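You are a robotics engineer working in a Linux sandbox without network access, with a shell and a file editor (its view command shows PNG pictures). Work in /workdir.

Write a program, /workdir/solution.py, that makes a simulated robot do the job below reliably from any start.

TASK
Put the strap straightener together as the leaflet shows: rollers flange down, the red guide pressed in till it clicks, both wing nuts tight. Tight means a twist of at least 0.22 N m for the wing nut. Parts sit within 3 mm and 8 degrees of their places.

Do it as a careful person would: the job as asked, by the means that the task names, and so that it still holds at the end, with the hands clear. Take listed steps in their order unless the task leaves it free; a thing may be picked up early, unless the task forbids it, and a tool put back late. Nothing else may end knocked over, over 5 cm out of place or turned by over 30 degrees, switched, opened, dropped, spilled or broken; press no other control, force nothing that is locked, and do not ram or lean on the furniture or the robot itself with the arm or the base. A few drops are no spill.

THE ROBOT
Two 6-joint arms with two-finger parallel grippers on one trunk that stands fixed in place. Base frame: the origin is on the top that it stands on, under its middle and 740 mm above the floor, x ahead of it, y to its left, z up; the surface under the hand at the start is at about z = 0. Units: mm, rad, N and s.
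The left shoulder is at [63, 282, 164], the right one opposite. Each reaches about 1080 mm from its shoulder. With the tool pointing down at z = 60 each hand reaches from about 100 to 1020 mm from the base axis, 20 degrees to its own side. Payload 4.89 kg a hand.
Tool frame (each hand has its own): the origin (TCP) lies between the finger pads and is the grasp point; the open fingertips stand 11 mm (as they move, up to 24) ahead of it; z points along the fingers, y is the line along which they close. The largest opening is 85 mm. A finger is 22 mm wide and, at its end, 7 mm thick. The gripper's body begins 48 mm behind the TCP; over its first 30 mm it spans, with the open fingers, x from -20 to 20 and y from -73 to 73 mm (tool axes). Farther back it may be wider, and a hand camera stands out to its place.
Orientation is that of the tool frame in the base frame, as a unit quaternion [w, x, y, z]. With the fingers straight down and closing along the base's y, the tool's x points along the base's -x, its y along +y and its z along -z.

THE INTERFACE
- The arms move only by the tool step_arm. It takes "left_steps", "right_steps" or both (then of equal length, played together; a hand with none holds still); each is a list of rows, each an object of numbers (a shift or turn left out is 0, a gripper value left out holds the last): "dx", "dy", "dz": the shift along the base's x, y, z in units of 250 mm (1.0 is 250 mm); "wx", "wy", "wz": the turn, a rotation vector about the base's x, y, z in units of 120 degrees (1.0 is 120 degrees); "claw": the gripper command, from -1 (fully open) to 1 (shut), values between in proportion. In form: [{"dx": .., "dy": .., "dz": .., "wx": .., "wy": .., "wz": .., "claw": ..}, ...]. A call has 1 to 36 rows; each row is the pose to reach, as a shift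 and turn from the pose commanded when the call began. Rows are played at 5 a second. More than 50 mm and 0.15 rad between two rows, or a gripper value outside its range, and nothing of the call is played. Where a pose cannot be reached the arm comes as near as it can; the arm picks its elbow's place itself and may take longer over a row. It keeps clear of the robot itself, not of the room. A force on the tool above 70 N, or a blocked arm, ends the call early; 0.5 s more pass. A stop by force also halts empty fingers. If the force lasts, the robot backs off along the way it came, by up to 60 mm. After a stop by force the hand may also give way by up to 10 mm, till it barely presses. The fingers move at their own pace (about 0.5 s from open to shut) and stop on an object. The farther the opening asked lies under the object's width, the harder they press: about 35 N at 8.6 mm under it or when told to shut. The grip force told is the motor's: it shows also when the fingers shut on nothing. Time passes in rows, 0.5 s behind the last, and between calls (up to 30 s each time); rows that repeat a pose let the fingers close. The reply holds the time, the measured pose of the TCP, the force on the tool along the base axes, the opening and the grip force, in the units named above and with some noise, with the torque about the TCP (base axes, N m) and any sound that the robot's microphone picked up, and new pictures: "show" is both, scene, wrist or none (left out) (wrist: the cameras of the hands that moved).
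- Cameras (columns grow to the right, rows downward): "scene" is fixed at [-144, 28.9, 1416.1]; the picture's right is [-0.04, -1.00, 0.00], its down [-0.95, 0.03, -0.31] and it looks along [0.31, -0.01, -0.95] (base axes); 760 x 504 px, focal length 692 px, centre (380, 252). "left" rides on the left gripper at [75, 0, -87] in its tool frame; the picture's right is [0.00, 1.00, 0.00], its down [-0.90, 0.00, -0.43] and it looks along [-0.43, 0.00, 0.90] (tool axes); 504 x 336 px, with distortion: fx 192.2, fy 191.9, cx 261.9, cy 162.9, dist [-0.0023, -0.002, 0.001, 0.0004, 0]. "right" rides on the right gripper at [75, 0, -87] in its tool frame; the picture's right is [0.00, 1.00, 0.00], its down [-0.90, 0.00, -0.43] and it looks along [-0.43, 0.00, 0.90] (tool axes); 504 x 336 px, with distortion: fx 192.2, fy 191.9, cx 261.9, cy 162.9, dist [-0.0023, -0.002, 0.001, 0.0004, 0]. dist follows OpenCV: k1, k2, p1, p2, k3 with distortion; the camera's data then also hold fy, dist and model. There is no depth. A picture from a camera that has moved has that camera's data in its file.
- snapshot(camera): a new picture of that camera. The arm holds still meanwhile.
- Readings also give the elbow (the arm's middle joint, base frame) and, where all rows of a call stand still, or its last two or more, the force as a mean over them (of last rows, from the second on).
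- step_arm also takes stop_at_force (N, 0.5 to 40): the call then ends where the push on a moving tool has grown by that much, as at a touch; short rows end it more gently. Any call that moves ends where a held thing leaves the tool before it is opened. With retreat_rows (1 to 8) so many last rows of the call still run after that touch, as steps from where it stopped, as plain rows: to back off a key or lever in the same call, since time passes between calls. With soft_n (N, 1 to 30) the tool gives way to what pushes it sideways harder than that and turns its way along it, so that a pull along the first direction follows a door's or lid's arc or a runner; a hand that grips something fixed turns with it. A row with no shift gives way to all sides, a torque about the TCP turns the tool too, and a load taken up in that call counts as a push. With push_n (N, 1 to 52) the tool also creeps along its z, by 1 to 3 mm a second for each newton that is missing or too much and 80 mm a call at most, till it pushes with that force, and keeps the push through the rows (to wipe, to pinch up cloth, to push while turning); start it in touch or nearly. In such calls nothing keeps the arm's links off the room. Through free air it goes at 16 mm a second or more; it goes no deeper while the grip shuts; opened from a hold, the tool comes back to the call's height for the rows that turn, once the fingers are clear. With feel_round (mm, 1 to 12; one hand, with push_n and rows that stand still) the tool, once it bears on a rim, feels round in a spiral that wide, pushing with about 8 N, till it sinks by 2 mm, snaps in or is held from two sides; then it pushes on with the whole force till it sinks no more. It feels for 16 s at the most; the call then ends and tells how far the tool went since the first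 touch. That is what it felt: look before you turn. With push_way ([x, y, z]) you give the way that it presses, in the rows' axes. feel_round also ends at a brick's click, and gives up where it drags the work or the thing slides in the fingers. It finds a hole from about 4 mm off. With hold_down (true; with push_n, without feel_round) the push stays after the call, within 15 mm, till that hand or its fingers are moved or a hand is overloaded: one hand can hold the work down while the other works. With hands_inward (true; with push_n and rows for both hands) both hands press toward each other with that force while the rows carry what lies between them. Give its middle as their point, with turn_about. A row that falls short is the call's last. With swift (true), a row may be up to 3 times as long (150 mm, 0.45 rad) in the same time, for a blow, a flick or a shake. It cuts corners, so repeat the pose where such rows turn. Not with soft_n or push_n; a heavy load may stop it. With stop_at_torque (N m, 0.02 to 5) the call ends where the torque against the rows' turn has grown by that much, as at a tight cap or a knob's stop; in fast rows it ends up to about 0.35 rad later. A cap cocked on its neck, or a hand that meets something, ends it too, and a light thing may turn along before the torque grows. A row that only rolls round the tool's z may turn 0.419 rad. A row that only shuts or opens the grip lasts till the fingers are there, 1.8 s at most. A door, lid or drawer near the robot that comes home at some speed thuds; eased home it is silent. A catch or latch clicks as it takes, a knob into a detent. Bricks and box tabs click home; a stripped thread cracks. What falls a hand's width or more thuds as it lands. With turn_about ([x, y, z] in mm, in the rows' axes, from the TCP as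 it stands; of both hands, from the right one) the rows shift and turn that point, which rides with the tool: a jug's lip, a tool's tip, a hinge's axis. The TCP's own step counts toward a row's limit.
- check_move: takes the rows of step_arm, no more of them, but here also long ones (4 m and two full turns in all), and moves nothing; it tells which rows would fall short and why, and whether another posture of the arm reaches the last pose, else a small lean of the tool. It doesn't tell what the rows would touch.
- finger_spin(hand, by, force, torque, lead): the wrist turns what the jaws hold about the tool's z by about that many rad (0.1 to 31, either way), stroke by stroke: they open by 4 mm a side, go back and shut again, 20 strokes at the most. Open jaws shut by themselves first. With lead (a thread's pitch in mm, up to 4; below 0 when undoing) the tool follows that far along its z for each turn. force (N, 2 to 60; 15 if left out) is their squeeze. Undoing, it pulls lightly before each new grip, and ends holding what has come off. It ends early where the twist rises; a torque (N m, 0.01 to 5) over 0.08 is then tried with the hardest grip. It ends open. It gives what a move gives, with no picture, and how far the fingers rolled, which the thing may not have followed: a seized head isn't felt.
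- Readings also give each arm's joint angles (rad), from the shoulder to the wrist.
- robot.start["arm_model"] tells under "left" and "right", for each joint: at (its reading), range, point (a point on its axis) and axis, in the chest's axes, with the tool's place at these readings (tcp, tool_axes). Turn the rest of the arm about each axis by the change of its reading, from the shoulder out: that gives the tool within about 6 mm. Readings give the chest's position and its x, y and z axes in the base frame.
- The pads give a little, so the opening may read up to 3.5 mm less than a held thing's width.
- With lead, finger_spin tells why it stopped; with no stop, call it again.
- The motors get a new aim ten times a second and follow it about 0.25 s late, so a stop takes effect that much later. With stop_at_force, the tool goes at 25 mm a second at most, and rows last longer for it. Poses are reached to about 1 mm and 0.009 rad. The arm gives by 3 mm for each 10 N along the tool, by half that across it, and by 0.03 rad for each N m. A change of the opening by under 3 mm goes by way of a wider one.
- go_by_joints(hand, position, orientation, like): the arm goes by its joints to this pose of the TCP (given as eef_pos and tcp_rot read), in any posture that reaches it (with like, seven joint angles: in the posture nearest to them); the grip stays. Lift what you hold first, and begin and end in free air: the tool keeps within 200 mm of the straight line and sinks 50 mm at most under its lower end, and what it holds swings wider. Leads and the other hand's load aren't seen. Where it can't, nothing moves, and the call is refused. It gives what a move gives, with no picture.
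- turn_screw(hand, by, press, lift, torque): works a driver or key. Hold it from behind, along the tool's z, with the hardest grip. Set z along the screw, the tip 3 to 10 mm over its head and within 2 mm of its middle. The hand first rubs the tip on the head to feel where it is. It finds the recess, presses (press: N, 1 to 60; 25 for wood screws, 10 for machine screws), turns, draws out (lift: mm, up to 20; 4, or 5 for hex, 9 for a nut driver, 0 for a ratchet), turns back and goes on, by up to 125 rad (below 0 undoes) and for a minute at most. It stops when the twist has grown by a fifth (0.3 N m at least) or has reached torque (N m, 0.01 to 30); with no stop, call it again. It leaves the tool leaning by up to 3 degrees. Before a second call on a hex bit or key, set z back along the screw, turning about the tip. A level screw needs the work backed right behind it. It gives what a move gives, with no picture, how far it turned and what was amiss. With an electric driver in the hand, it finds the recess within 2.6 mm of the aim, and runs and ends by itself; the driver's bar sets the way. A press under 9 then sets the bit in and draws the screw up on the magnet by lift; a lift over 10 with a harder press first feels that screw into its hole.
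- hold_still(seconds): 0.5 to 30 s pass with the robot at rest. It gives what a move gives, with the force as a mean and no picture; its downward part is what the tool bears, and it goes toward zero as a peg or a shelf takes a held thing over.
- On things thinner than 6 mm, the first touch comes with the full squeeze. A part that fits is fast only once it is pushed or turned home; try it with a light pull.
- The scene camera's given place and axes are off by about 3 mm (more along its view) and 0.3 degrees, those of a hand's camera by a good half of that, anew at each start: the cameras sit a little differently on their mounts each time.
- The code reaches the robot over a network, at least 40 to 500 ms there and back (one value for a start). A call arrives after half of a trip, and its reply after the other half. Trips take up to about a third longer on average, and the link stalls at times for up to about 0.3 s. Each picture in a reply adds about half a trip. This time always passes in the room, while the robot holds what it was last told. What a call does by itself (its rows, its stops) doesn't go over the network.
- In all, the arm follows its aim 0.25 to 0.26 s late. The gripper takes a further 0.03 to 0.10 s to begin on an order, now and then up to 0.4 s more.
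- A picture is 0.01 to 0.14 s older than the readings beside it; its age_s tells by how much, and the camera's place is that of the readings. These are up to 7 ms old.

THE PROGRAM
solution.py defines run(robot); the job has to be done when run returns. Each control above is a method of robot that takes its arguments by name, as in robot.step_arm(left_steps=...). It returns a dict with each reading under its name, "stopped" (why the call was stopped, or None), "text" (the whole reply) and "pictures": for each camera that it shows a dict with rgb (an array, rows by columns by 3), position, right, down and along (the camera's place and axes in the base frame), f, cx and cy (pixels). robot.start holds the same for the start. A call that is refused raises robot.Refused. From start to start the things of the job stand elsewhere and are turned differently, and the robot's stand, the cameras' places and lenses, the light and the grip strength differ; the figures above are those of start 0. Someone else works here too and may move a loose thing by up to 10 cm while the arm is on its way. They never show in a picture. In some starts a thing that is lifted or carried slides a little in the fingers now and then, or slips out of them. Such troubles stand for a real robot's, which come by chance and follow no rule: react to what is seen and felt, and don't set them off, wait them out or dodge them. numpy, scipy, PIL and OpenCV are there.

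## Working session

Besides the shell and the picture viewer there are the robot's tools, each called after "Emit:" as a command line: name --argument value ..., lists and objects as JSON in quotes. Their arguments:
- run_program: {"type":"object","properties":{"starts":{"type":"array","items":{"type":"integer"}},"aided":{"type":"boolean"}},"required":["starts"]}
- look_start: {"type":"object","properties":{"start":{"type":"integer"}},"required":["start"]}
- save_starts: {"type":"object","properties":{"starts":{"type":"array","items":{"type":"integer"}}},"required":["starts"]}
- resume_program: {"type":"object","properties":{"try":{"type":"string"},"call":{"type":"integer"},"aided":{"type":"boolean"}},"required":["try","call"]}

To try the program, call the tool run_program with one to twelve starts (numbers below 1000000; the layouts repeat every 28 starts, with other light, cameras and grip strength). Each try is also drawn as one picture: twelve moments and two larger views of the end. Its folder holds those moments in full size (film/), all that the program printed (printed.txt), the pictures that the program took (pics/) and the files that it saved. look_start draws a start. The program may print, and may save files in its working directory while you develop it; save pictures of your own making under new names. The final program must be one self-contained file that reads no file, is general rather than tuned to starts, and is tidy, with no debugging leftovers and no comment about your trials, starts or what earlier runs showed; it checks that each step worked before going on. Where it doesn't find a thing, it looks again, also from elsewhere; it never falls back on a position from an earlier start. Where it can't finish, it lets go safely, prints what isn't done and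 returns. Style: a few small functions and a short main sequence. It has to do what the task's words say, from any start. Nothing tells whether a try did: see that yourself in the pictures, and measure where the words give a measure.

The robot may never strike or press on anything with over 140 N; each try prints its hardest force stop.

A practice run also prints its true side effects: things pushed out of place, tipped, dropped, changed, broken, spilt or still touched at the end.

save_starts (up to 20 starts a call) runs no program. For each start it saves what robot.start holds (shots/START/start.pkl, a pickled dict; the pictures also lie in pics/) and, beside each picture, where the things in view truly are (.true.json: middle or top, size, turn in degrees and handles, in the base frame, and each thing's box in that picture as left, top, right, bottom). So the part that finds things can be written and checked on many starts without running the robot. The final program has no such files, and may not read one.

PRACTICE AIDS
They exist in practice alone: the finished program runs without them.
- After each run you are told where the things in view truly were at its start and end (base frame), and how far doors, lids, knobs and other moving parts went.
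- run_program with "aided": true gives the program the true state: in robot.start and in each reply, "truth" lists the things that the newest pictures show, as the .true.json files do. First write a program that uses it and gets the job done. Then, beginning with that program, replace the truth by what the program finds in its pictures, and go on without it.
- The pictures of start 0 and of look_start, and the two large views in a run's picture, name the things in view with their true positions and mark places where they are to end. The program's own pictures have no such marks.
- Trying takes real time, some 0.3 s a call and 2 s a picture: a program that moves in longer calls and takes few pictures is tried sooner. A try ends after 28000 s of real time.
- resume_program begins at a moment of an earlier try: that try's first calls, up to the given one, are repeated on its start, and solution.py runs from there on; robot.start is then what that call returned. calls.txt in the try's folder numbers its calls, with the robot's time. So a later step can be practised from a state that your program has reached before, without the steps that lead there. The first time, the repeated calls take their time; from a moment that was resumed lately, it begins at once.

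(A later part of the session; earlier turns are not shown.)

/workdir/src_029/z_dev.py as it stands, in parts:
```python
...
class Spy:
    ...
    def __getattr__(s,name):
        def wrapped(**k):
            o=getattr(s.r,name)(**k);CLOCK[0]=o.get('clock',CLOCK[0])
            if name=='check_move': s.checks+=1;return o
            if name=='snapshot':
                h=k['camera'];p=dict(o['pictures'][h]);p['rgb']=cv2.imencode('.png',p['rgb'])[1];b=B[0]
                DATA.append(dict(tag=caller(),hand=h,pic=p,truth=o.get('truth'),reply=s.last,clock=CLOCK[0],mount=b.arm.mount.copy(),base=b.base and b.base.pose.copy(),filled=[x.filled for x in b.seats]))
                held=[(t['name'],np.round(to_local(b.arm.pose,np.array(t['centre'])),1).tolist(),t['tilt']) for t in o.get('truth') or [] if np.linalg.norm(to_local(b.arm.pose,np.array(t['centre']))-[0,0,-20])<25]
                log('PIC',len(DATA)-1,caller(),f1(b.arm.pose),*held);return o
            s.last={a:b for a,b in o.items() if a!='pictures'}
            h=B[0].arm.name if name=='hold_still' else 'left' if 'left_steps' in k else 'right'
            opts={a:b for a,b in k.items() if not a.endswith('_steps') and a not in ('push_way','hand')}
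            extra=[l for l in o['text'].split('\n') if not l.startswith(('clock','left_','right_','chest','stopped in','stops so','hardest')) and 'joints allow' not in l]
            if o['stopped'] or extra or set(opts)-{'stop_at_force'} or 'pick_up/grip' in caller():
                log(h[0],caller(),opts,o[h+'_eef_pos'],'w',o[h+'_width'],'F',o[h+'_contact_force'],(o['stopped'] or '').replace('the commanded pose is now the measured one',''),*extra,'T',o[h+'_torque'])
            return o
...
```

Emit:
run_program --starts '[28,29,30,31,32,33,34,35,36,37]' --aided true

```text
start 28: the program ran to its end; ended at 2297 s after 1134 calls; force stops 0; side effects: none; picture: runs/030_start28/film.png
truly, at the start (base frame, mm): straightener base middle [264.0, -31.0, 30.0], turned -93.0 degrees; axle middle [197.0, 259.0, 28.0], turned -89.0 degrees; roller middle [117.0, 26.0, 11.0], turned -136.0 degrees; axle middle [198.0, 229.0, 28.0], turned -89.0 degrees; roller middle [147.0, -238.0, 11.0], turned -100.0 degrees; axle middle [199.0, 199.0, 28.0], turned -89.0 degrees; roller middle [410.0, 146.0, 11.0], turned 153.0 degrees; axle middle [199.0, 169.0, 28.0], turned -89.0 degrees; roller middle [385.0, -323.0, 11.0], turned -19.0 degrees; axle middle [200.0, 139.0, 28.0], turned -89.0 degrees; roller middle [551.0, 156.0, 11.0], turned 13.0 degrees; brass spacer middle [89.0, -220.0, 11.0], turned 48.0 degrees; brass spacer middle [148.0, -156.0, 11.0], turned -176.0 degrees; cover plate middle [368.0, -47.0, 17.0], turned -88.0 degrees; wing nut middle [230.0, -255.0, 10.0], turned -148.0 degrees; wing nut middle [386.0, -223.0, 10.0], turned 141.0 degrees
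truly, at the end (base frame, mm): straightener base middle [263.0, -30.0, 30.0], turned -93.0 degrees; axle middle [275.0, -72.0, 30.0], turned -80.0 degrees; roller middle [252.0, 14.0, 29.0], turned -128.0 degrees; axle middle [247.0, -98.0, 30.0], turned -108.0 degrees; roller middle [278.0, -16.0, 29.0], turned -91.0 degrees; axle middle [249.0, -42.0, 30.0], turned -47.0 degrees; roller middle [250.0, -41.0, 29.0], turned 146.0 degrees; axle middle [278.0, -16.0, 30.0], turned -47.0 degrees; roller middle [275.0, -72.0, 29.0], turned -86.0 degrees; axle middle [252.0, 14.0, 30.0], turned -62.0 degrees; roller middle [247.0, -98.0, 29.0], turned 109.0 degrees; cover plate middle [265.0, -42.0, 43.0], turned -93.0 degrees; wing nut middle [286.0, 44.0, 56.0], turned -43.0 degrees; wing nut middle [277.0, -132.0, 56.0], turned -139.0 degrees; strap guide middle [269.0, 81.0, 25.0], turned 87.0 degrees; plate rest middle [367.0, -47.0, 7.0], turned -88.0 degrees
stopped in row 1 (right hand): the held thing left the tool; the commanded pose is now the measured one
stopped in row 9 (right hand): the held thing left the tool; the commanded pose is now the measured one
the part has gone
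the part has gone
the part is not where it was seen
no grasp is in reach
the part has gone
stopped in row 2 (right hand): the force on the tool changed by as much as was asked; the commanded pose now lies on the row's line, as far along as the tool got
The straightener is put together.

start 29: the program ran to its end; ended at 1168 s after 617 calls; force stops 0; side effects: none; picture: runs/030_start29/film.png
truly, at the start (base frame, mm): straightener base middle [185.0, -58.0, 30.0], turned -97.0 degrees; roller middle [243.0, 243.0, 11.0], turned -53.0 degrees; roller middle [284.0, -328.0, 11.0], turned -124.0 degrees; roller middle [474.0, 241.0, 11.0], turned 77.0 degrees; roller middle [383.0, -392.0, 11.0], turned 157.0 degrees; roller middle [293.0, 318.0, 11.0], turned 115.0 degrees; brass spacer middle [241.0, -238.0, 11.0], turned -122.0 degrees; brass spacer middle [270.0, 62.0, 11.0], turned -35.0 degrees; cover plate middle [403.0, -30.0, 17.0], turned -87.0 degrees; wing nut middle [379.0, -302.0, 10.0], turned 171.0 degrees; wing nut middle [92.0, -185.0, 10.0], turned -82.0 degrees; strap guide middle [338.0, -241.0, 17.0], turned 61.0 degrees; leaflet middle [609.0, -112.0, 133.0], turned -87.0 degrees; woven hamper middle [600.0, 400.0, 90.0], turned -85.0 degrees; plate rest middle [403.0, -30.0, 7.0], turned -87.0 degrees
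truly, at the end (base frame, mm): straightener base middle [185.0, -58.0, 30.0], turned -97.0 degrees; axle middle [163.0, -125.0, 30.0], turned -80.0 degrees; roller middle [170.0, -68.0, 29.0], turned -74.0 degrees; axle middle [193.0, -100.0, 30.0], turned -82.0 degrees; roller middle [200.0, -45.0, 29.0], turned -69.0 degrees; axle middle [169.0, -69.0, 30.0], turned -52.0 degrees; roller middle [163.0, -125.0, 29.0], turned 57.0 degrees; axle middle [177.0, -13.0, 30.0], turned -58.0 degrees; roller middle [193.0, -100.0, 29.0], turned -155.0 degrees; axle middle [200.0, -44.0, 30.0], turned -81.0 degrees; roller middle [177.0, -14.0, 29.0], turned 115.0 degrees; cover plate middle [185.0, -70.0, 43.0], turned -97.0 degrees; wing nut middle [191.0, -160.0, 56.0], turned -153.0 degrees; wing nut middle [213.0, 14.0, 56.0], turned 47.0 degrees; strap guide middle [199.0, 52.0, 25.0], turned 82.0 degrees; plate rest middle [403.0, -30.0, 7.0], turned -87.0 degrees
The straightener is put together.

start 30: the program ran to its end; ended at 1462 s after 753 calls; force stops 0; side effects: none; picture: runs/030_start30/film.png
truly, at the start (base frame, mm): straightener base middle [270.0, -37.0, 30.0], turned -84.0 degrees; roller middle [276.0, 313.0, 11.0], turned 167.0 degrees; roller middle [375.0, -156.0, 11.0], turned -128.0 degrees; roller middle [104.0, -31.0, 11.0], turned 83.0 degrees; roller middle [18.0, -237.0, 11.0], turned 35.0 degrees; roller middle [139.0, 154.0, 11.0], turned -97.0 degrees; brass spacer middle [339.0, -281.0, 11.0], turned 74.0 degrees; brass spacer middle [115.0, -126.0, 11.0], turned -163.0 degrees; cover plate middle [376.0, 1.0, 17.0], turned -90.0 degrees; wing nut middle [227.0, -301.0, 10.0], turned -7.0 degrees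; strap guide middle [441.0, -132.0, 17.0], turned -107.0 degrees; leaflet middle [586.0, -30.0, 133.0], turned -93.0 degrees; leaflet middle [609.0, -640.0, 133.0], turned -90.0 degrees; basket handle middle [260.0, -465.0, 65.0], turned -90.0 degrees; plate rest middle [376.0, 1.0, 7.0], turned -90.0 degrees; handle holder middle [260.0, -440.0, 12.0], turned -90.0 degrees
truly, at the end (base frame, mm): straightener base middle [269.0, -36.0, 30.0], turned -84.0 degrees; axle middle [263.0, -105.0, 30.0], turned -69.0 degrees; roller middle [263.0, -105.0, 29.0], turned 73.0 degrees; axle middle [287.0, -75.0, 30.0], turned -69.0 degrees; axle middle [281.0, -19.0, 30.0], turned -69.0 degrees; roller middle [251.0, 6.0, 29.0], turned 56.0 degrees; axle middle [251.0, 6.0, 30.0], turned -72.0 degrees; axle middle [257.0, -50.0, 30.0], turned -69.0 degrees; roller middle [258.0, -49.0, 29.0], turned -61.0 degrees; cover plate middle [273.0, -47.0, 43.0], turned -84.0 degrees; wing nut middle [280.0, 41.0, 56.0], turned -44.0 degrees; wing nut middle [299.0, -134.0, 56.0], turned 126.0 degrees; strap guide middle [257.0, 75.0, 25.0], turned -85.0 degrees; plate rest middle [376.0, 1.0, 7.0], turned -90.0 degrees; axle holder middle [67.0, 159.0, 10.0], turned -89.0 degrees; leaflet middle [586.0, -30.0, 133.0], turned -93.0 degrees
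stopped in row 8 (left hand): the held thing left the tool; the commanded pose is now the measured one
The straightener is put together.

start 31: the program ran to its end; ended at 1423 s after 682 calls; force stops 0; side effects: none; picture: runs/030_start31/film.png
truly, at the start (base frame, mm): straightener base middle [251.0, -34.0, 30.0], turned -82.0 degrees; axle middle [307.0, 324.0, 28.0], turned -77.0 degrees; roller middle [464.0, 58.0, 11.0], turned -43.0 degrees; axle middle [314.0, 295.0, 28.0], turned -77.0 degrees; roller middle [34.0, -82.0, 11.0], turned -162.0 degrees; axle middle [321.0, 266.0, 28.0], turned -77.0 degrees; roller middle [51.0, 104.0, 11.0], turned -159.0 degrees; axle middle [328.0, 237.0, 28.0], turned -77.0 degrees; roller middle [341.0, -213.0, 11.0], turned 41.0 degrees; axle middle [335.0, 208.0, 28.0], turned -77.0 degrees; roller middle [449.0, 253.0, 11.0], turned 156.0 degrees; brass spacer middle [113.0, -24.0, 11.0], turned 152.0 degrees; brass spacer middle [404.0, -320.0, 11.0], turned -155.0 degrees; cover plate middle [372.0, -29.0, 17.0], turned -98.0 degrees; wing nut middle [-12.0, -219.0, 10.0], turned 143.0 degrees; wing nut middle [114.0, -164.0, 10.0], turned -21.0 degrees
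truly, at the end (base frame, mm): straightener base middle [250.0, -34.0, 30.0], turned -82.0 degrees; axle middle [245.0, -104.0, 30.0], turned -34.0 degrees; roller middle [231.0, 7.0, 29.0], turned -52.0 degrees; axle middle [268.0, -73.0, 30.0], turned -33.0 degrees; roller middle [269.0, -73.0, 29.0], turned -127.0 degrees; axle middle [238.0, -48.0, 30.0], turned -37.0 degrees; roller middle [238.0, -48.0, 29.0], turned -150.0 degrees; axle middle [230.0, 7.0, 30.0], turned -55.0 degrees; roller middle [261.0, -17.0, 29.0], turned 34.0 degrees; axle middle [261.0, -17.0, 30.0], turned -37.0 degrees; roller middle [246.0, -104.0, 29.0], turned -161.0 degrees; cover plate middle [253.0, -46.0, 43.0], turned -82.0 degrees; wing nut middle [282.0, -131.0, 56.0], turned 34.0 degrees; wing nut middle [258.0, 43.0, 56.0], turned -133.0 degrees; strap guide middle [235.0, 76.0, 25.0], turned 98.0 degrees; plate rest middle [371.0, -29.0, 7.0], turned -98.0 degrees
the part has gone
The straightener is put together.

start 32: the program ran to its end; ended at 1220 s after 661 calls; force stops 0; side effects: none; picture: runs/030_start32/film.png
truly, at the start (base frame, mm): straightener base middle [264.0, -20.0, 30.0], turned -96.0 degrees; roller middle [172.0, -79.0, 11.0], turned 2.0 degrees; roller middle [83.0, -5.0, 11.0], turned -63.0 degrees; axle middle [119.0, 184.0, 28.0], turned -82.0 degrees; roller middle [250.0, 150.0, 11.0], turned 174.0 degrees; axle middle [123.0, 154.0, 28.0], turned -82.0 degrees; roller middle [344.0, -231.0, 11.0], turned 78.0 degrees; axle middle [128.0, 125.0, 28.0], turned -82.0 degrees; roller middle [443.0, 203.0, 11.0], turned 74.0 degrees; brass spacer middle [366.0, -299.0, 11.0], turned -36.0 degrees; brass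 spacer middle [137.0, -219.0, 11.0], turned 145.0 degrees; cover plate middle [390.0, -50.0, 17.0], turned -79.0 degrees; wing nut middle [97.0, -135.0, 10.0], turned 126.0 degrees; wing nut middle [362.0, 121.0, 10.0], turned 85.0 degrees; strap guide middle [404.0, -270.0, 17.0], turned -13.0 degrees; woven hamper middle [600.0, 400.0, 90.0], turned -85.0 degrees
truly, at the end (base frame, mm): straightener base middle [262.0, -21.0, 30.0], turned -97.0 degrees; axle middle [241.0, -87.0, 30.0], turned -80.0 degrees; roller middle [254.0, 24.0, 29.0], turned 31.0 degrees; axle middle [271.0, -63.0, 30.0], turned -55.0 degrees; axle middle [248.0, -32.0, 30.0], turned -52.0 degrees; roller middle [248.0, -32.0, 29.0], turned -179.0 degrees; axle middle [278.0, -7.0, 30.0], turned -36.0 degrees; roller middle [271.0, -63.0, 29.0], turned 87.0 degrees; axle middle [254.0, 24.0, 30.0], turned -70.0 degrees; roller middle [241.0, -87.0, 29.0], turned 146.0 degrees; brass spacer middle [269.0, -122.0, 29.0], turned -15.0 degrees; cover plate middle [263.0, -34.0, 43.0], turned -97.0 degrees; wing nut middle [290.0, 52.0, 56.0], turned 138.0 degrees; wing nut middle [269.0, -123.0, 56.0], turned 122.0 degrees; strap guide middle [275.0, 90.0, 25.0], turned 83.0 degrees; plate rest middle [389.0, -50.0, 7.0], turned -79.0 degrees
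The straightener is put together.

start 33: the program ran to its end; ended at 1378 s after 686 calls; force stops 0; side effects: none; picture: runs/030_start33/film.png
truly, at the start (base frame, mm): straightener base middle [255.0, -3.0, 30.0], turned -92.0 degrees; roller middle [210.0, 197.0, 11.0], turned -69.0 degrees; roller middle [56.0, -87.0, 11.0], turned -108.0 degrees; roller middle [388.0, 135.0, 11.0], turned 132.0 degrees; roller middle [426.0, -280.0, 11.0], turned -100.0 degrees; roller middle [454.0, 210.0, 11.0], turned 58.0 degrees; brass spacer middle [329.0, -193.0, 11.0], turned 97.0 degrees; brass spacer middle [187.0, -230.0, 11.0], turned 165.0 degrees; cover plate middle [378.0, -36.0, 17.0], turned -109.0 degrees; wing nut middle [114.0, -66.0, 10.0], turned 113.0 degrees; strap guide middle [157.0, -151.0, 17.0], turned 113.0 degrees; woven hamper middle [600.0, 450.0, 90.0], turned -85.0 degrees; leaflet middle [629.0, 41.0, 133.0], turned -90.0 degrees; plate rest middle [378.0, -36.0, 7.0], turned -109.0 degrees
truly, at the end (base frame, mm): straightener base middle [253.0, -4.0, 30.0], turned -92.0 degrees; axle middle [237.0, -72.0, 30.0], turned -77.0 degrees; roller middle [239.0, -16.0, 29.0], turned -46.0 degrees; axle middle [265.0, -45.0, 30.0], turned -76.0 degrees; roller middle [267.0, 11.0, 29.0], turned -124.0 degrees; axle middle [239.0, -16.0, 30.0], turned -77.0 degrees; roller middle [241.0, 40.0, 29.0], turned 171.0 degrees; axle middle [267.0, 11.0, 30.0], turned -109.0 degrees; roller middle [265.0, -45.0, 29.0], turned -78.0 degrees; axle middle [241.0, 40.0, 30.0], turned -107.0 degrees; roller middle [237.0, -72.0, 29.0], turned 81.0 degrees; cover plate middle [254.0, -17.0, 43.0], turned -92.0 degrees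; wing nut middle [269.0, -105.0, 56.0], turned -144.0 degrees; wing nut middle [274.0, 71.0, 56.0], turned 141.0 degrees; strap guide middle [256.0, 108.0, 25.0], turned 89.0 degrees; plate rest middle [378.0, -36.0, 7.0], turned -109.0 degrees
The straightener is put together.

start 34: the program ran to its end; ended at 1246 s after 627 calls; force stops 0; side effects: none; picture: runs/030_start34/film.png
truly, at the start (base frame, mm): straightener base middle [262.0, -38.0, 30.0], turned -87.0 degrees; roller middle [455.0, 43.0, 11.0], turned -157.0 degrees; roller middle [459.0, -42.0, 11.0], turned 133.0 degrees; roller middle [120.0, 74.0, 11.0], turned -144.0 degrees; roller middle [406.0, -223.0, 11.0], turned 91.0 degrees; roller middle [355.0, 246.0, 11.0], turned -123.0 degrees; brass spacer middle [120.0, -268.0, 11.0], turned -27.0 degrees; brass spacer middle [258.0, -210.0, 11.0], turned 140.0 degrees; cover plate middle [378.0, -37.0, 17.0], turned -92.0 degrees; wing nut middle [172.0, -157.0, 10.0], turned 11.0 degrees; wing nut middle [161.0, -61.0, 10.0], turned -49.0 degrees; strap guide middle [293.0, -298.0, 17.0], turned 28.0 degrees; woven hamper middle [600.0, 400.0, 90.0], turned -85.0 degrees; leaflet middle [614.0, -70.0, 133.0], turned -90.0 degrees; plate rest middle [377.0, -37.0, 7.0], turned -92.0 degrees
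truly, at the end (base frame, mm): straightener base middle [261.0, -37.0, 30.0], turned -86.0 degrees; axle middle [252.0, -107.0, 30.0], turned -63.0 degrees; roller middle [249.0, -51.0, 29.0], turned -159.0 degrees; axle middle [277.0, -77.0, 30.0], turned -41.0 degrees; axle middle [249.0, -51.0, 30.0], turned -25.0 degrees; roller middle [246.0, 5.0, 29.0], turned -123.0 degrees; axle middle [274.0, -21.0, 30.0], turned -18.0 degrees; axle middle [245.0, 5.0, 30.0], turned -41.0 degrees; roller middle [253.0, -107.0, 29.0], turned -129.0 degrees; cover plate middle [265.0, -49.0, 43.0], turned -86.0 degrees; wing nut middle [287.0, -136.0, 56.0], turned 126.0 degrees; wing nut middle [276.0, 39.0, 56.0], turned 139.0 degrees; strap guide middle [254.0, 74.0, 25.0], turned 93.0 degrees; plate rest middle [377.0, -37.0, 7.0], turned -92.0 degrees; axle holder middle [242.0, 251.0, 10.0], turned -53.0 degrees; leaflet middle [614.0, -70.0, 133.0], turned -90.0 degrees
The straightener is put together.

start 35: the program ran to its end; ended at 1309 s after 719 calls; force stops 0; side effects: none; picture: runs/030_start35/film.png
truly, at the start (base frame, mm): straightener base middle [273.0, 17.0, 30.0], turned -89.0 degrees; axle middle [181.0, 305.0, 28.0], turned -79.0 degrees; roller middle [431.0, 277.0, 11.0], turned 128.0 degrees; axle middle [187.0, 275.0, 28.0], turned -79.0 degrees; roller middle [112.0, -77.0, 11.0], turned 41.0 degrees; axle middle [193.0, 246.0, 28.0], turned -79.0 degrees; roller middle [139.0, 82.0, 11.0], turned 97.0 degrees; axle middle [199.0, 217.0, 28.0], turned -79.0 degrees; roller middle [387.0, -167.0, 11.0], turned 88.0 degrees; axle middle [205.0, 187.0, 28.0], turned -79.0 degrees; roller middle [359.0, 235.0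, 11.0], turned 53.0 degrees; brass spacer middle [83.0, -14.0, 11.0], turned -166.0 degrees; brass spacer middle [80.0, 29.0, 11.0], turned -163.0 degrees; cover plate middle [371.0, 22.0, 17.0], turned -92.0 degrees; wing nut middle [448.0, -42.0, 10.0], turned 35.0 degrees; wing nut middle [234.0, -246.0, 10.0], turned 127.0 degrees
truly, at the end (base frame, mm): straightener base middle [272.0, 17.0, 30.0], turned -89.0 degrees; axle middle [260.0, -52.0, 30.0], turned -48.0 degrees; roller middle [260.0, -52.0, 29.0], turned 117.0 degrees; axle middle [287.0, -24.0, 30.0], turned -68.0 degrees; roller middle [286.0, 32.0, 29.0], turned -19.0 degrees; axle middle [259.0, 4.0, 30.0], turned -44.0 degrees; roller middle [258.0, 60.0, 29.0], turned 90.0 degrees; axle middle [285.0, 33.0, 30.0], turned -59.0 degrees; roller middle [287.0, -24.0, 29.0], turned 45.0 degrees; axle middle [258.0, 60.0, 30.0], turned -73.0 degrees; roller middle [259.0, 4.0, 29.0], turned 84.0 degrees; brass spacer middle [294.0, -84.0, 29.0], turned 149.0 degrees; cover plate middle [275.0, 5.0, 43.0], turned -89.0 degrees; wing nut middle [289.0, 93.0, 56.0], turned 138.0 degrees; wing nut middle [294.0, -83.0, 56.0], turned -140.0 degrees; strap guide middle [269.0, 128.0, 25.0], turned -88.0 degrees
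the part has gone
The straightener is put together.

start 36: the program ran to its end; ended at 1309 s after 615 calls; force stops 0; side effects: none; picture: runs/030_start36/film.png
truly, at the start (base frame, mm): straightener base middle [261.0, -48.0, 30.0], turned -87.0 degrees; roller middle [68.0, 245.0, 11.0], turned 114.0 degrees; roller middle [114.0, -185.0, 11.0], turned 51.0 degrees; roller middle [366.0, 128.0, 11.0], turned 15.0 degrees; roller middle [429.0, -173.0, 11.0], turned 118.0 degrees; roller middle [120.0, 39.0, 11.0], turned -169.0 degrees; brass spacer middle [357.0, -189.0, 11.0], turned -143.0 degrees; cover plate middle [378.0, -18.0, 17.0], turned -96.0 degrees; wing nut middle [167.0, -260.0, 10.0], turned 6.0 degrees; wing nut middle [357.0, -301.0, 10.0], turned -33.0 degrees; strap guide middle [153.0, -65.0, 17.0], turned -3.0 degrees; leaflet middle [595.0, 25.0, 133.0], turned -88.0 degrees; woven hamper middle [600.0, 400.0, 90.0], turned -85.0 degrees; plate rest middle [377.0, -18.0, 7.0], turned -96.0 degrees; axle holder middle [237.0, 233.0, 10.0], turned -118.0 degrees
truly, at the end (base frame, mm): straightener base middle [260.0, -47.0, 30.0], turned -86.0 degrees; axle middle [251.0, -116.0, 30.0], turned -83.0 degrees; roller middle [251.0, -116.0, 29.0], turned 49.0 degrees; axle middle [276.0, -87.0, 30.0], turned -103.0 degrees; axle middle [247.0, -60.0, 30.0], turned -71.0 degrees; roller middle [247.0, -60.0, 29.0], turned 4.0 degrees; axle middle [272.0, -31.0, 30.0], turned -85.0 degrees; axle middle [244.0, -5.0, 30.0], turned -51.0 degrees; roller middle [244.0, -5.0, 29.0], turned -125.0 degrees; cover plate middle [264.0, -59.0, 43.0], turned -87.0 degrees; wing nut middle [274.0, 29.0, 56.0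], turned 47.0 degrees; wing nut middle [285.0, -146.0, 56.0], turned 125.0 degrees; strap guide middle [253.0, 64.0, 25.0], turned -86.0 degrees; plate rest middle [377.0, -18.0, 7.0], turned -96.0 degrees; axle holder middle [237.0, 233.0, 10.0], turned -119.0 degrees; leaflet middle [595.0, 25.0, 133.0], turned -88.0 degrees
The straightener is put together.

start 37: the program ran to its end; ended at 3934 s after 2568 calls; force stops 0; side effects: none; picture: runs/030_start37/film.png
truly, at the start (base frame, mm): straightener base middle [150.0, -27.0, 30.0], turned -83.0 degrees; roller middle [265.0, 320.0, 11.0], turned -93.0 degrees; roller middle [282.0, 10.0, 11.0], turned -141.0 degrees; roller middle [324.0, 140.0, 11.0], turned -44.0 degrees; roller middle [181.0, -243.0, 11.0], turned 59.0 degrees; brass spacer middle [243.0, -237.0, 11.0], turned 102.0 degrees; brass spacer middle [358.0, -198.0, 11.0], turned 35.0 degrees; cover plate middle [377.0, -60.0, 17.0], turned -88.0 degrees; wing nut middle [36.0, -157.0, 10.0], turned -55.0 degrees; wing nut middle [23.0, -239.0, 10.0], turned 164.0 degrees; strap guide middle [297.0, -259.0, 17.0], turned 85.0 degrees; leaflet middle [580.0, -130.0, 133.0], turned -84.0 degrees; woven hamper middle [600.0, 400.0, 90.0], turned -85.0 degrees; leaflet middle [609.0, -640.0, 133.0], turned -90.0 degrees; plate rest middle [377.0, -60.0, 7.0], turned -88.0 degrees
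truly, at the end (base frame, mm): straightener base middle [149.0, -27.0, 30.0], turned -83.0 degrees; roller middle [144.0, -96.0, 29.0], turned -33.0 degrees; roller middle [130.0, 15.0, 29.0], turned -50.0 degrees; roller middle [138.0, -40.0, 29.0], turned 17.0 degrees; brass spacer middle [181.0, -124.0, 29.0], turned 40.0 degrees; cover plate middle [153.0, -38.0, 43.0], turned -83.0 degrees; wing nut middle [159.0, 50.0, 56.0], turned -122.0 degrees; wing nut middle [22.0, -296.0, 7.0], turned -92.0 degrees; strap guide middle [136.0, 84.0, 25.0], turned -83.0 degrees; brass pin middle [235.0, -415.0, 23.0], turned -90.0 degrees; basket handle middle [260.0, -465.0, 65.0], turned -90.0 degrees; plate rest middle [377.0, -60.0, 7.0], turned -88.0 degrees; leaflet middle [547.0, -129.0, 133.0], turned -90.0 degrees; handle holder middle [260.0, -440.0, 12.0], turned -90.0 degrees
the part has gone
stopped in row 1 (left hand): the held thing left the tool; the commanded pose is now the measured one
the part is not where it was seen
the part is not where it was seen
the part is not where it was seen
the part is not where it was seen
no grasp is in reach
no grasp is in reach
no grasp is in reach
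no grasp is in reach
no grasp is in reach
no grasp is in reach
no grasp is in reach
no grasp is in reach
the part is not to be seen
no grasp is in reach
the part is not to be seen
no grasp is in reach
the part is not to be seen
no grasp is in reach
the part is not to be seen
the part is not to be seen
the part is not to be seen
the part is not to be seen
Not done: wing nut
```

```bash
cd /workdir; ./sm 030 14 150; python3 t30.py 030 | cut -c1-250
```

```text
== runs/030_start28 227 pics, 2297.2 END cpu 485
  34.2 CALIB left 0.9 [-0.4  0.9 -1.5] [250.8, -42.6, 0.0, -92.8, 0.0]
 238.1 CALIB right 0.87 [ 2.4  1.9 -2.2] [251.6, -42.1, 0.0, -92.8, 0.0]
 256.5 ! assemble/deliver/insert/travel/go stopped in row 1 (right hand): the held thing left the tool
 316.8 ! assemble/deliver/insert/settle/go stopped in row 9 (right hand): the held thing left the tool
 391.5 PLAN axl(315,-72,4 y-3 t90 s0) 0.47 right RELAY [329.8, -72.6, 24.8, -2.6, 0.0] [357.5, 196.7, 24.8, 300.0, 0.0] w 7.90150672476112 cost 116 ch
 405.3 PLAN axl(322,-74,22 y-18 t90 s0) 0.49 right RELAY [301.8, -67.6, 44.8, -17.6, 33.8] [320.0, -247.5, 44.6, 90.0, -56.2] w 8 cost 38 checks 4
 414.9 ! assemble/pick_up the part has gone
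 440.3 PLAN axl(315,-72,4 y180 t90 s0) 0.48 right RELAY [330.4, -72.3, 24.8, -0.2, 0.0] [327.5, 282.8, 24.8, 420.0, 0.0] w 7.901506724761148 cost 116 
 467.2 PLAN axl(323,-74,22 y-18 t90 s0) 0.51 right RELAY [302.6, -67.7, 44.8, -17.7, 33.8] [300.2, 191.2, 44.6, 150.0, -56.2] w 8 cost 58 checks 4
 478.8 ! assemble/pick_up the part has gone
 592.2 PLAN axl(522,102,4 y4 t90 s0) 0.60 right RELAY [520.7, 115.4, 24.8, -85.9, 22.5] [308.5, 276.4, 24.8, 330.0, 22.5] w 46.0 cost 147 checks 29
 592.2 ! assemble/choose/refind the part is not where it was seen
 732.5 ! assemble/choose/plan no grasp is in reach
 875.7 PLAN axl(315,-72,4 y180 t90 s0) 0.49 right RELAY [330.3, -72.1, 24.8, 0.5, 0.0] [297.5, 252.8, 24.8, 420.0, 0.0] w 7.90150672476112 cost 116 ch
== runs/030_start29 105 pics, 1167.8 END cpu 126
  31.7 CALIB left 0.92 [2.  1.  0.1] [170.1, -69.8, 0.0, -97.5, 0.0]
 213.0 CALIB right 0.93 [-2.2 -0.4  3.9] [171.0, -68.9, 0.0, -97.4, 0.0]
== runs/030_start30 118 pics, 1462.0 END cpu 151
  33.5 CALIB left 0.89 [-0.4  0.6  0.7] [257.5, -49.6, 0.0, -84.4, 0.0]
 276.5 CALIB right 0.81 [ 2.4 -0.3 -0.2] [256.3, -50.6, 0.0, -84.2, 0.0]
 580.6 ! assemble/deliver/insert/travel/go stopped in row 8 (left hand): the held thing left the tool
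1163.7 PLAN win(85,-291,10 y-62 t0 s0) 0.58 left RELAY [80.9, -283.2, 25.7, -61.5, 22.5] [285.6, -238.3, 25.7, 300.0, 22.5] w 37.899999999999984 cost 
1171.3 PLAN win(85,-292,10 y-59 t0 s0) 0.67 left RELAY [92.6, -286.9, 27.2, -149.4, 22.5] [298.1, -241.2, 27.2, 570.0, 22.5] w 14.81532510892714 cost 
== runs/030_start31 107 pics, 1422.6 END cpu 156
  35.5 CALIB left 0.83 [ 1.1 -0.3  0.7] [240.9, -47.6, 0.0, -81.9, 0.0]
 487.1 ! assemble/pick_up the part has gone
== runs/030_start32 104 pics, 1219.5 END cpu 136
  31.9 CALIB left 0.92 [-1.2  2.2 -2.6] [249.4, -32.0, 0.0, -96.2, 0.0]
 216.9 CALIB right 0.9 [-0.7  0.3 -1.7] [250.6, -31.3, 0.0, -96.2, 0.0]
== runs/030_start33 104 pics, 1377.9 END cpu 144
  34.2 CALIB left 0.92 [0.4 0.7 0.4] [240.9, -15.0, 0.0, -91.8, 0.0]
 154.9 CALIB right 0.9 [ 0.3  0.9 -2.7] [239.8, -14.8, 0.0, -91.9, 0.0]
== runs/030_start34 104 pics, 1245.4 END cpu 136
  32.8 CALIB left 0.91 [ 3.6  0.7 -1.1] [249.1, -51.3, 0.0, -86.6, 0.0]
 272.5 CALIB right 0.88 [-0.9  0.4 -0.6] [250.2, -51.7, 0.0, -86.4, 0.0]
== runs/030_start35 117 pics, 1309.2 END cpu 171
  31.8 CALIB left 0.88 [-0.6  1.9 -3. ] [259.8, 3.5, 0.0, -88.8, 0.0]
 206.4 CALIB right 0.84 [ 1.2  1.6 -1.4] [260.4, 4.5, 0.0, -88.8, 0.0]
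 522.5 ! assemble/pick_up the part has gone
== runs/030_start36 104 pics, 1309.1 END cpu 123
  35.0 CALIB left 0.91 [-1.3  1.   0.2] [247.4, -61.2, 0.0, -86.6, 0.0]
 553.6 CALIB right 0.93 [0.2 1.4 0.6] [246.9, -62.2, 0.0, -86.7, 0.0]
== runs/030_start37 679 pics, 3934.2 END cpu 1133
  30.3 CALIB left 0.89 [ 1.2  2.  -3.9] [137.5, -41.5, 0.0, -83.2, 0.0]
 206.1 CALIB right 0.85 [ 0.9  0.8 -1.9] [138.6, -41.7, 0.0, -83.1, 0.0]
 326.3 ! assemble/pick_up the part has gone
1024.3 ! assemble/deliver/insert/travel/go stopped in row 1 (left hand): the held thing left the tool
1041.9 PLAN win(22,-296,6 y178 t120 s0) 0.62 left RELAY [22.2, -286.4, 27.2, -92.1, 22.5] [310.7, -87.2, 27.1, 360.0, 22.5] w 21.024188234189502 cost 
1041.9 ! assemble/choose/refind the part is not where it was seen
1087.9 PLAN win(21,-298,6 y180 t120 s0) 0.67 left RELAY [20.8, -288.4, 27.2, -89.9, 22.5] [310.7, -87.3, 27.1, 360.0, 22.5] w 21.0241882341895 cost 13
1087.9 ! assemble/choose/refind the part is not where it was seen
1114.4 PLAN win(21,-297,6 y177 t120 s0) 0.68 left RELAY [21.5, -287.5, 27.2, -93.2, 22.5] [310.7, -87.3, 27.1, 360.0, 22.5] w 21.0241882341895 cost 16
1114.4 ! assemble/choose/refind the part is not where it was seen
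1161.2 PLAN win(21,-298,6 y180 t120 s0) 0.67 left RELAY [20.6, -288.2, 27.2, -89.9, 22.5] [310.7, -87.3, 27.1, 360.0, 22.5] w 21.024188234189495 cost 
1161.2 ! assemble/choose/refind the part is not where it was seen
1237.2 ! assemble/choose/plan no grasp is in reach
1392.7 ! assemble/choose/plan no grasp is in reach
start28 29  stopped in row 1 (right hand): the held t -> []
start28 37  stopped in row 9 (right hand): the held t -> ['axle [24, 66, 14] t120']
start30 58  stopped in row 8 (left hand): the held th -> []
start37 105  stopped in row 1 (left hand): the held th -> ['wing nut [239, -147, 7] t121']
```

```bash
cd /workdir; ./ev 030_start37 0 2300 170 | sed 's/assemble\///' | grep -vE "tighten|ONBASE|THINGS" | awk '/PLAN win/{f=1} f' | grep -vE "overhead/looks|sweep" | head -60
```

```text
 809.5 PLAN win(37,-158,10 y214 t0 s0) 0.52 right seat [37.3, -157.6, 24.7, 214.5, 0.0] [160.7, 49.4, 78.7, 96.8, 0.0] w 38 cost 17
 820.2 r choose/approach/grip/step {} [154.0, -57.5, 169.7] w 52.4 F [0.5, 0.2, -0.4]  head pan, tilt: [0.478, 1.201]
 828.0 r choose/approach/travel/go/step {} [56.9, -140.7, 200.5] w 52.7 F [1.1, 0.5, -0.1]  head pan, tilt: [0.478, 1.201]
 830.8 r choose/approach/travel/go/step {} [37.1, -158.7, 94.1] w 52.4 F [1.6, -0.5, 0.0]  head pan, tilt: [0.478, 1.201]
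 830.8 PIC 99 choose/look [37.1, -158.7, 94.1, 214.8, 0.0]
 830.8 PLAN win(37,-157,10 y215 t0 s0) 0.56 right seat [36.7, -157.2, 24.7, 215.4, 0.0] [160.7, 49.4, 78.7, 96.8, 0.0] w 38 cost 17
 832.2 r pick_up/approach/grip/step {} [37.2, -158.7, 94.2] w 52.4 F [0.2, 0.3, -0.3]  head pan, tilt: [0.478, 1.201]
 833.6 r pick_up/approach/travel/go/step {} [36.8, -156.2, 51.8] w 52.4 F [0.0, -0.3, -0.1]  head pan, tilt: [0.478, 1.201]
 833.6 PIC 100 pick_up/look [36.8, -156.2, 51.8, 215.3, 0.0] ('wing nut', [1.1, 0.2, -41.8], 0)
 835.9 r pick_up/settle/go/step {} [37.0, -157.5, 51.8] w 52.9 F [0.4, 0.0, 0.2]  head pan, tilt: [0.478, 1.201]
 838.6 r pick_up/go/step {'stop_at_force': 8} [36.7, -157.1, 25.0] w 52.4 F [-0.2, -0.5, 0.2]  head pan, tilt: [0.478, 1.201]
 840.1 r pick_up/grip/step {} [36.7, -157.3, 24.8] w 37.4 F [0.0, 0.5, -0.4]  head pan, tilt: [0.478, 1.201]
 841.9 r rise/go/step {} [36.8, -157.6, 124.7] w 37.4 F [0.8, -0.5, 0.2]  head pan, tilt: [0.478, 1.201]
 844.5 r deliver/insert/travel/go/step {} [160.4, 50.7, 124.7] w 37.4 F [0.1, -0.1, -0.9]  head pan, tilt: [0.478, 1.201]
 844.5 PIC 101 deliver/insert/look [160.4, 50.7, 124.7, 193.4, -0.4] ('wing nut', [0.6, 0.6, -14.7], 0)
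 847.0 r deliver/insert/settle/go/step {} [158.8, 49.0, 96.9] w 37.4 F [0.2, 0.3, 0.2]  head pan, tilt: [0.478, 1.201]
 851.3 r deliver/insert/press/step {'push_n': 10, 'feel_round': 4} [160.0, 50.4, 77.9] w 37.4 F [-0.3, -0.7, 0.1] stopped in row 4 (right hand): it sank and bear
 987.3 r let_go/grip/step {} [159.3, 50.6, 72.3] w 22.5 F [-0.1, 1.3, -0.7]  head pan, tilt: [0.478, 1.201]
 988.9 r let_go/rise/go/step {} [159.0, 50.4, 125.4] w 22.5 F [0.9, -0.2, 0.2]  head pan, tilt: [0.478, 1.201]
 988.9 PIC 102 look [159.0, 50.4, 125.4, 26.5, -0.9]
 992.7 r choose/plan/use/park/travel/go/step {} [335.5, -193.8, 400.4] w 22.5 F [-0.4, -0.5, 0.3]  head pan, tilt: [0.478, 1.201]
 998.8 r choose/plan/use/park/go/step {} [-155.8, -315.0, 714.6] w 22.5 F [0.0, -0.1, 0.1]  head pan, tilt: [0.478, 1.201]
1005.2 l choose/plan/use/unpark/go/step {} [336.0, 194.5, 399.6] w 12.9 F [-0.3, 0.5, 1.7]  head pan, tilt: [0.478, 1.201]
1005.2 PLAN win(24,-240,10 y254 t0 s0) 0.55 left seat [24.2, -240.1, 26.3, -195.6, 0.0] [181.5, -124.6, 80.3, -173.0, 0.0] w 15 cost 9
1006.2 l choose/approach/grip/step {} [336.0, 194.4, 399.7] w 28.7 F [0.3, -0.5, -0.2]  head pan, tilt: [0.478, 1.201]
1012.9 l choose/approach/travel/go/step {} [24.2, -239.4, 96.7] w 28.7 F [0.1, 0.1, -0.5]  head pan, tilt: [0.478, 1.201]
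1012.9 PIC 103 choose/look [24.2, -239.4, 96.7, -195.7, 0.1]
1012.9 PLAN win(22,-240,10 y253 t0 s0) 0.67 left seat [22.3, -240.1, 26.3, -197.0, 0.0] [181.5, -124.6, 80.3, -173.0, 0.0] w 15 cost 10
1014.4 l pick_up/approach/grip/step {} [24.2, -239.3, 96.9] w 28.7 F [0.2, -0.3, -0.2]  head pan, tilt: [0.478, 1.201]
1015.8 l pick_up/approach/travel/go/step {} [22.5, -240.2, 52.6] w 28.7 F [-0.5, 0.0, 0.5]  head pan, tilt: [0.478, 1.201]
1015.8 PIC 104 pick_up/look [22.5, -240.2, 52.6, -196.7, -0.0] ('wing nut', [-0.1, -1.3, -42.6], 0)
1018.0 l pick_up/settle/go/step {} [22.1, -240.5, 53.6] w 28.7 F [0.0, 0.2, 0.1]  head pan, tilt: [0.478, 1.201]
1020.8 l pick_up/go/step {'stop_at_force': 8} [20.9, -240.7, 26.6] w 28.7 F [0.1, -0.6, 0.7]  head pan, tilt: [0.478, 1.201]
1021.7 l pick_up/grip/step {} [20.9, -240.7, 26.5] w 15.3 F [0.1, 0.0, -0.6]  head pan, tilt: [0.478, 1.201]
1023.5 l rise/go/step {} [21.8, -240.0, 125.4] w 0.0 F [-0.3, 0.0, 0.0]  head pan, tilt: [0.478, 1.201]
1024.3 l deliver/insert/travel/go/step {} [21.9, -240.0, 125.3] w 0.0 F [0.1, 0.0, -0.1] stopped in row 1 (left hand): the held thing left the tool;  head pan, t
1024.3 TROUBLE deliver/insert/travel/go stopped in row 1 (left hand): the held thing left the tool
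1025.2 l let_go/grip/step {} [21.8, -240.0, 125.3] w 5.9 F [0.3, 0.6, 0.3]  head pan, tilt: [0.478, 1.201]
1041.9 SURVEY 1111111111111110 cpu 151
1041.9 PLAN win(22,-296,6 y178 t120 s0) 0.62 left RELAY [22.2, -286.4, 27.2, -92.1, 22.5] [310.7, -87.2, 27.1, 360.0, 22.5] w 21.024188234189502 cost 114
1041.9 TROUBLE choose/refind the part is not where it was seen
1049.7 l let_go/grip/step {} [147.0, 2.4, 170.2] w 10.9 F [0.2, -0.7, 0.1]  head pan, tilt: [0.478, 1.201]
1064.5 SURVEY 1111111111111110 cpu 159
1087.9 PLAN win(21,-298,6 y180 t120 s0) 0.67 left RELAY [20.8, -288.4, 27.2, -89.9, 22.5] [310.7, -87.3, 27.1, 360.0, 22.5] w 21.0241882341895 cost 130
1087.9 TROUBLE choose/refind the part is not where it was seen
1096.9 l let_go/grip/step {} [290.4, -287.1, 219.6] w 15.9 F [1.8, -0.3, -0.4]  head pan, tilt: [0.478, 1.201]
1114.4 SURVEY 1111111111111110 cpu 173
1114.4 PLAN win(21,-297,6 y177 t120 s0) 0.68 left RELAY [21.5, -287.5, 27.2, -93.2, 22.5] [310.7, -87.3, 27.1, 360.0, 22.5] w 21.0241882341895 cost 164
1114.4 TROUBLE choose/refind the part is not where it was seen
1122.7 l let_go/grip/step {} [144.9, 2.6, 169.7] w 20.7 F [0.0, -0.1, -0.5]  head pan, tilt: [0.478, 1.201]
1137.6 SURVEY 1111111111111110 cpu 182
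1161.2 PLAN win(21,-298,6 y180 t120 s0) 0.67 left RELAY [20.6, -288.2, 27.2, -89.9, 22.5] [310.7, -87.3, 27.1, 360.0, 22.5] w 21.024188234189495 cost 185
1161.2 TROUBLE choose/refind the part is not where it was seen
1170.5 l let_go/grip/step {} [290.2, -286.8, 220.2] w 26.0 F [-0.7, -0.7, 1.4]  head pan, tilt: [0.478, 1.201]
1187.8 SURVEY 1111111111111110 cpu 197
1237.2 TROUBLE choose/plan no grasp is in reach
1247.0 l let_go/grip/step {} [300.3, -226.0, 220.2] w 30.8 F [1.1, 1.0, -0.6]  head pan, tilt: [0.478, 1.201]
1265.3 SURVEY 1111111111111110 cpu 219
1392.7 TROUBLE choose/plan no grasp is in reach
1409.4 r let_go/grip/step {} [300.1, -426.9, 219.3] w 27.2 F [0.7, 0.1, -0.3]  head pan, tilt: [0.478, 1.201]
```

```bash
cd /workdir; sed -i "s/'stops so','hardest'))/'stops so','hardest','head pan'))/" src/z_dev.py; sed -i 's/| grep -vE "TRACK True/| sed "s,  head pan.*,," | grep -vE "^ *[0-9.]+ [lr] .*(go|grip)\/step \\{\\} [^a-z]*w[^a-z]*$|TRACK True/' ev; cat ev | tail -1; ./ev 030_start28 240 1250 170 | sed 's/assemble\///' | grep -vE "tighten|ONBASE|THINGS|sweep" | head -70; python3 rb.py 030_start37 1041.9 | cut -c1-250
```

```text
awk -v a=${2:-0} -v b=${3:-99999} '$1>=a && $1<=b' runs/$1/log.txt | sed "s,  head pan.*,," | grep -vE "^ *[0-9.]+ [lr] .*(go|grip)/step \{\} [^a-z]*w[^a-z]*$|TRACK True|survey/looks|calibrate/looks|keep/looks|FINE|refind/look" | sed 's/; the commanded pose.*//; s/the force on the tool changed by as much as was asked/TOUCH/; s/ checks [0-9]*//; s/ T \[.*//' | cut -c1-${4:-200}
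 246.7 PIC 28 pick_up/look [187.1, 232.0, 81.6, 174.8, -10.9]
 256.5 r deliver/insert/travel/go/step {} [195.2, 229.5, 124.7] w 0.0 F [0.5, -0.7, 0.7] stopped in row 1 (right hand): the held thing left the tool; 
 256.5 TROUBLE deliver/insert/travel/go stopped in row 1 (right hand): the held thing left the tool
 278.1 SURVEY 1110000000000000 cpu 51
 278.1 PLAN axl(199,230,28 y175 t0 s0) 0.75 right seat [194.0, 230.3, 53.8, -5.5, 11.2] [272.4, -71.2, 55.8, -2.8, 11.2] w 8 cost 2
 296.5 PIC 34 choose/look [181.3, 231.4, 122.7, -5.7, 11.3]
 296.5 PLAN axl(197,230,28 y175 t0 s0) 0.67 right seat [192.6, 230.3, 53.8, -5.5, 11.2] [272.4, -71.2, 55.8, -2.8, 11.2] w 8 cost 2
 301.5 PIC 35 pick_up/look [187.6, 231.0, 78.7, -5.3, 11.2]
 313.5 PIC 36 deliver/insert/look [272.4, -73.6, 123.5, -2.6, 11.2] ('axle', [0.3, -0.1, -27.1], 0)
 316.8 r deliver/insert/settle/go/step {} [274.2, -68.1, 80.7] w 0.2 F [0.4, -0.5, -0.2] stopped in row 9 (right hand): the held thing left the tool; 
 316.8 TROUBLE deliver/insert/settle/go stopped in row 9 (right hand): the held thing left the tool
 340.8 SURVEY 1110000000000000 cpu 68
 340.8 PLAN axl(197,259,28 y-142 t0 s0) 0.65 right seat [196.9, 259.4, 54.3, 143.0, 0.0] [277.5, -71.4, 56.3, 132.3, 0.0] w 8 cost 1
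 361.7 PIC 42 choose/look [196.5, 260.3, 123.5, 143.2, 0.1]
 361.7 PLAN axl(198,259,28 y-142 t0 s0) 0.72 right seat [198.2, 259.1, 54.3, 143.0, 0.0] [277.5, -71.4, 56.3, 132.3, 0.0] w 8 cost 1
 366.7 PIC 43 pick_up/look [198.3, 259.5, 82.5, 142.7, -0.2]
 378.7 PIC 44 deliver/insert/look [278.6, -70.9, 126.0, 132.2, 0.2] ('axle', [1.0, -0.2, -27.0], 0)
 388.5 r deliver/insert/press/step {'push_n': 10, 'feel_round': 4} [276.4, -71.7, 57.0] w 7.9 F [-0.5, 0.2, 1.0] stopped in row 4 (right hand): it sank and bears
 391.5 PIC 45 look [276.0, -71.9, 124.7, 132.4, -0.4]
 391.5 SHOWS axle 3 1 True
 391.5 PLAN axl(315,-72,4 y-3 t90 s0) 0.47 right RELAY [329.8, -72.6, 24.8, -2.6, 0.0] [357.5, 196.7, 24.8, 300.0, 0.0] w 7.90150672476112 cost 116
 399.3 PIC 46 choose/overhead/looks/look [314.3, -71.6, 109.8, 99.0, -0.2]
 405.3 PIC 47 choose/overhead/looks/look [316.5, -72.3, 110.6, -20.5, 0.1]
 405.3 PLAN axl(322,-74,22 y-18 t90 s0) 0.49 right RELAY [301.8, -67.6, 44.8, -17.6, 33.8] [320.0, -247.5, 44.6, 90.0, -56.2] w 8 cost 38
 414.9 PIC 48 pick_up/look [287.0, -62.9, 65.7, -17.8, 33.7]
 414.9 TROUBLE pick_up the part has gone
 440.3 SURVEY 1111000000000000 cpu 92
 440.3 PLAN axl(315,-72,4 y180 t90 s0) 0.48 right RELAY [330.4, -72.3, 24.8, -0.2, 0.0] [327.5, 282.8, 24.8, 420.0, 0.0] w 7.901506724761148 cost 116
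 461.2 PIC 54 choose/overhead/looks/look [316.5, -73.2, 108.9, 107.6, -0.3]
 467.2 PIC 55 choose/overhead/looks/look [314.2, -71.8, 109.5, -12.2, 0.0]
 467.2 PLAN axl(323,-74,22 y-18 t90 s0) 0.51 right RELAY [302.6, -67.7, 44.8, -17.7, 33.8] [300.2, 191.2, 44.6, 150.0, -56.2] w 8 cost 58
 478.8 PIC 56 pick_up/look [287.5, -63.2, 68.3, -17.9, 33.5]
 478.8 TROUBLE pick_up the part has gone
 504.5 SURVEY 1111000000000000 cpu 120
 592.2 PLAN axl(522,102,4 y4 t90 s0) 0.60 right RELAY [520.7, 115.4, 24.8, -85.9, 22.5] [308.5, 276.4, 24.8, 330.0, 22.5] w 46.0 cost 147
 592.2 TROUBLE choose/refind the part is not where it was seen
 648.6 SURVEY 1111000000000000 cpu 197
 732.5 TROUBLE choose/plan no grasp is in reach
 788.8 SURVEY 1111000000000000 cpu 270
 875.7 PLAN axl(315,-72,4 y180 t90 s0) 0.49 right RELAY [330.3, -72.1, 24.8, 0.5, 0.0] [297.5, 252.8, 24.8, 420.0, 0.0] w 7.90150672476112 cost 116
 911.9 PIC 114 choose/overhead/looks/look [315.9, -72.4, 107.7, 83.5, -0.2]
 917.9 PIC 115 choose/overhead/looks/look [315.9, -72.1, 110.4, -36.7, -0.1]
 917.9 PLAN axl(322,-75,22 y-21 t90 s0) 0.44 right RELAY [301.7, -67.1, 44.8, 159.2, -33.8] [308.6, 199.5, 44.6, 300.0, 56.2] w 8 cost 67
 934.8 PIC 116 pick_up/look [287.2, -62.2, 67.0, 159.0, -33.9]
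 980.5 SURVEY 1111000000000000 cpu 335
 980.5 PLAN axl(316,190,4 y-60 t90 s0) 0.48 right RELAY [304.3, 210.9, 25.5, 120.5, -45.0] [268.5, 179.7, 47.0, 0.0, 45.0] w 8 cost 2
 998.2 PIC 122 choose/overhead/looks/look [317.0, 188.9, 109.9, 168.0, 0.2]
1004.2 PIC 123 choose/overhead/looks/look [315.0, 191.6, 109.6, 47.6, -0.1]
1004.2 PLAN axl(317,190,4 y-59 t90 s0) 0.55 right RELAY [304.0, 210.9, 25.5, 121.4, -45.0] [268.5, 179.7, 47.0, 0.0, 45.0] w 8 cost 1
1016.8 PIC 124 pick_up/look [295.5, 227.5, 43.5, 121.4, -45.0]
1034.2 r deliver/set_down/go/step {'stop_at_force': 3} [267.0, 179.3, 46.2] w 7.2 F [-0.1, -0.8, 0.6] stopped in row 5 (right hand): TOUCH
1060.3 SURVEY 1111000000000000 cpu 353
1060.3 PLAN axl(291,179,23 y-15 t0 s0) 0.53 right seat [291.4, 179.0, 49.3, 59.8, 0.0] [249.0, -98.0, 56.3, 57.2, 0.0] w 8 cost 0
1075.0 PIC 130 choose/overhead/looks/look [290.9, 178.6, 110.9, 107.4, -0.0]
1080.9 PIC 131 choose/overhead/looks/look [289.0, 179.5, 109.8, -12.6, -0.1]
1080.9 PLAN axl(291,180,23 y-15 t0 s0) 0.57 right seat [290.6, 180.3, 49.3, 44.8, 0.0] [249.0, -98.0, 56.3, 42.2, 0.0] w 8 cost 0
1089.6 PIC 132 pick_up/look [291.1, 178.3, 73.6, 44.9, 0.1]
1101.5 PIC 133 deliver/insert/look [250.4, -96.9, 123.4, 42.5, -0.2] ('axle', [-0.3, 0.2, -27.4], 179)
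1111.3 r deliver/insert/press/step {'push_n': 10, 'feel_round': 4} [249.0, -96.9, 57.6] w 7.8 F [0.3, 1.0, 0.5] stopped in row 4 (right hand): it sank and bears 
1114.4 PIC 134 look [249.3, -96.8, 125.5, 41.9, -1.0]
1114.4 SHOWS axle 4 1 True
1138.5 SURVEY 1111100000000000 cpu 368
1138.5 PLAN whi(119,26,10 y153 t0 s0) 0.75 right seat [121.0, 30.3, 31.0, 62.7, -11.2] [255.9, 18.1, 49.0, 72.0, -11.2] w 32 cost 1
1158.5 PIC 140 choose/look [127.1, 42.9, 99.4, 62.5, -11.0]
1158.5 PLAN whi(118,26,10 y153 t0 s0) 0.77 right seat [120.0, 30.5, 31.0, 62.7, -11.2] [255.9, 18.1, 49.0, 72.0, -11.2] w 32 cost 1
1164.1 PIC 141 pick_up/look [122.9, 34.9, 58.5, 63.0, -11.2]
1175.8 PIC 142 deliver/insert/look [256.0, 18.0, 125.2, 72.1, -11.3] ('roller', [-1.1, 0.4, -21.8], 0)
1198.9 r deliver/insert/press/step {'push_n': 10, 'feel_round': 4} [257.5, 17.1, 84.5] w 32.3 F [-0.2, 0.2, 8.1]  the right tool went since the first touch: [0.8
1200.5 PIC 143 deliver/insert/look [257.3, 16.9, 123.6, 71.8, -11.2] ('roller', [-0.8, -0.3, -22.2], 0)
1213.9 r deliver/insert/press/step {'push_n': 10, 'feel_round': 4} [254.0, 17.7, 50.2] w 32.3 F [0.9, 1.1, 0.5] stopped in row 4 (right hand): it sank and bears 
[('cov', [467, -26, 17, 90, 0]), ('cov', [465, -326, 17, -89, 0]), ('axl', [498, 441, 22, -89, 90]), ('axl', [478, 371, 23, -110, 0]), ('axl', [-36, 269, 23, -138, 0]), ('axl', [506, 378, 22, -92, 90]), ('spa', [388, -572, 8, 194, 90]), ('axl', [515,
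[[290, -27], [290, -57], [290, 3], [320, -27], [290, -87], [290, 33], [320, -57], [320, 3], [320, -87], [320, 33], [290, -117], [290, 63]]
pick [36, -296, 24, 178, 45] 1432+19 place [290, 22, 22, 90, -51] 1+27
pick [37, -297, 22, 178, 56] 1984+40 place [290, 20, 23, 90, -40] 1+15
pick [37, -297, 22, 358, -56] 1476+40 place [281, -12, 23, 300, 40] 1+15
pick [36, -296, 24, 358, -45] 1425+19 place [290, 22, 22, 270, 51] 325+31
group 50 2.2s
   left False [22, -287, 27, 268, 22] [311, -87, 27, 360, 22] w21 c114 5 5
   left False [22, -287, 27, 268, 22] [312, 28, 27, 390, 22] w21 c114 5 5
   left False [22, -287, 27, 268, 22] [312, -92, 27, 390, 22] w21 c114 5 5
   left False [22, -287, 27, 268, 22] [281, -117, 27, 360, 22] w21 c115 5 5
```

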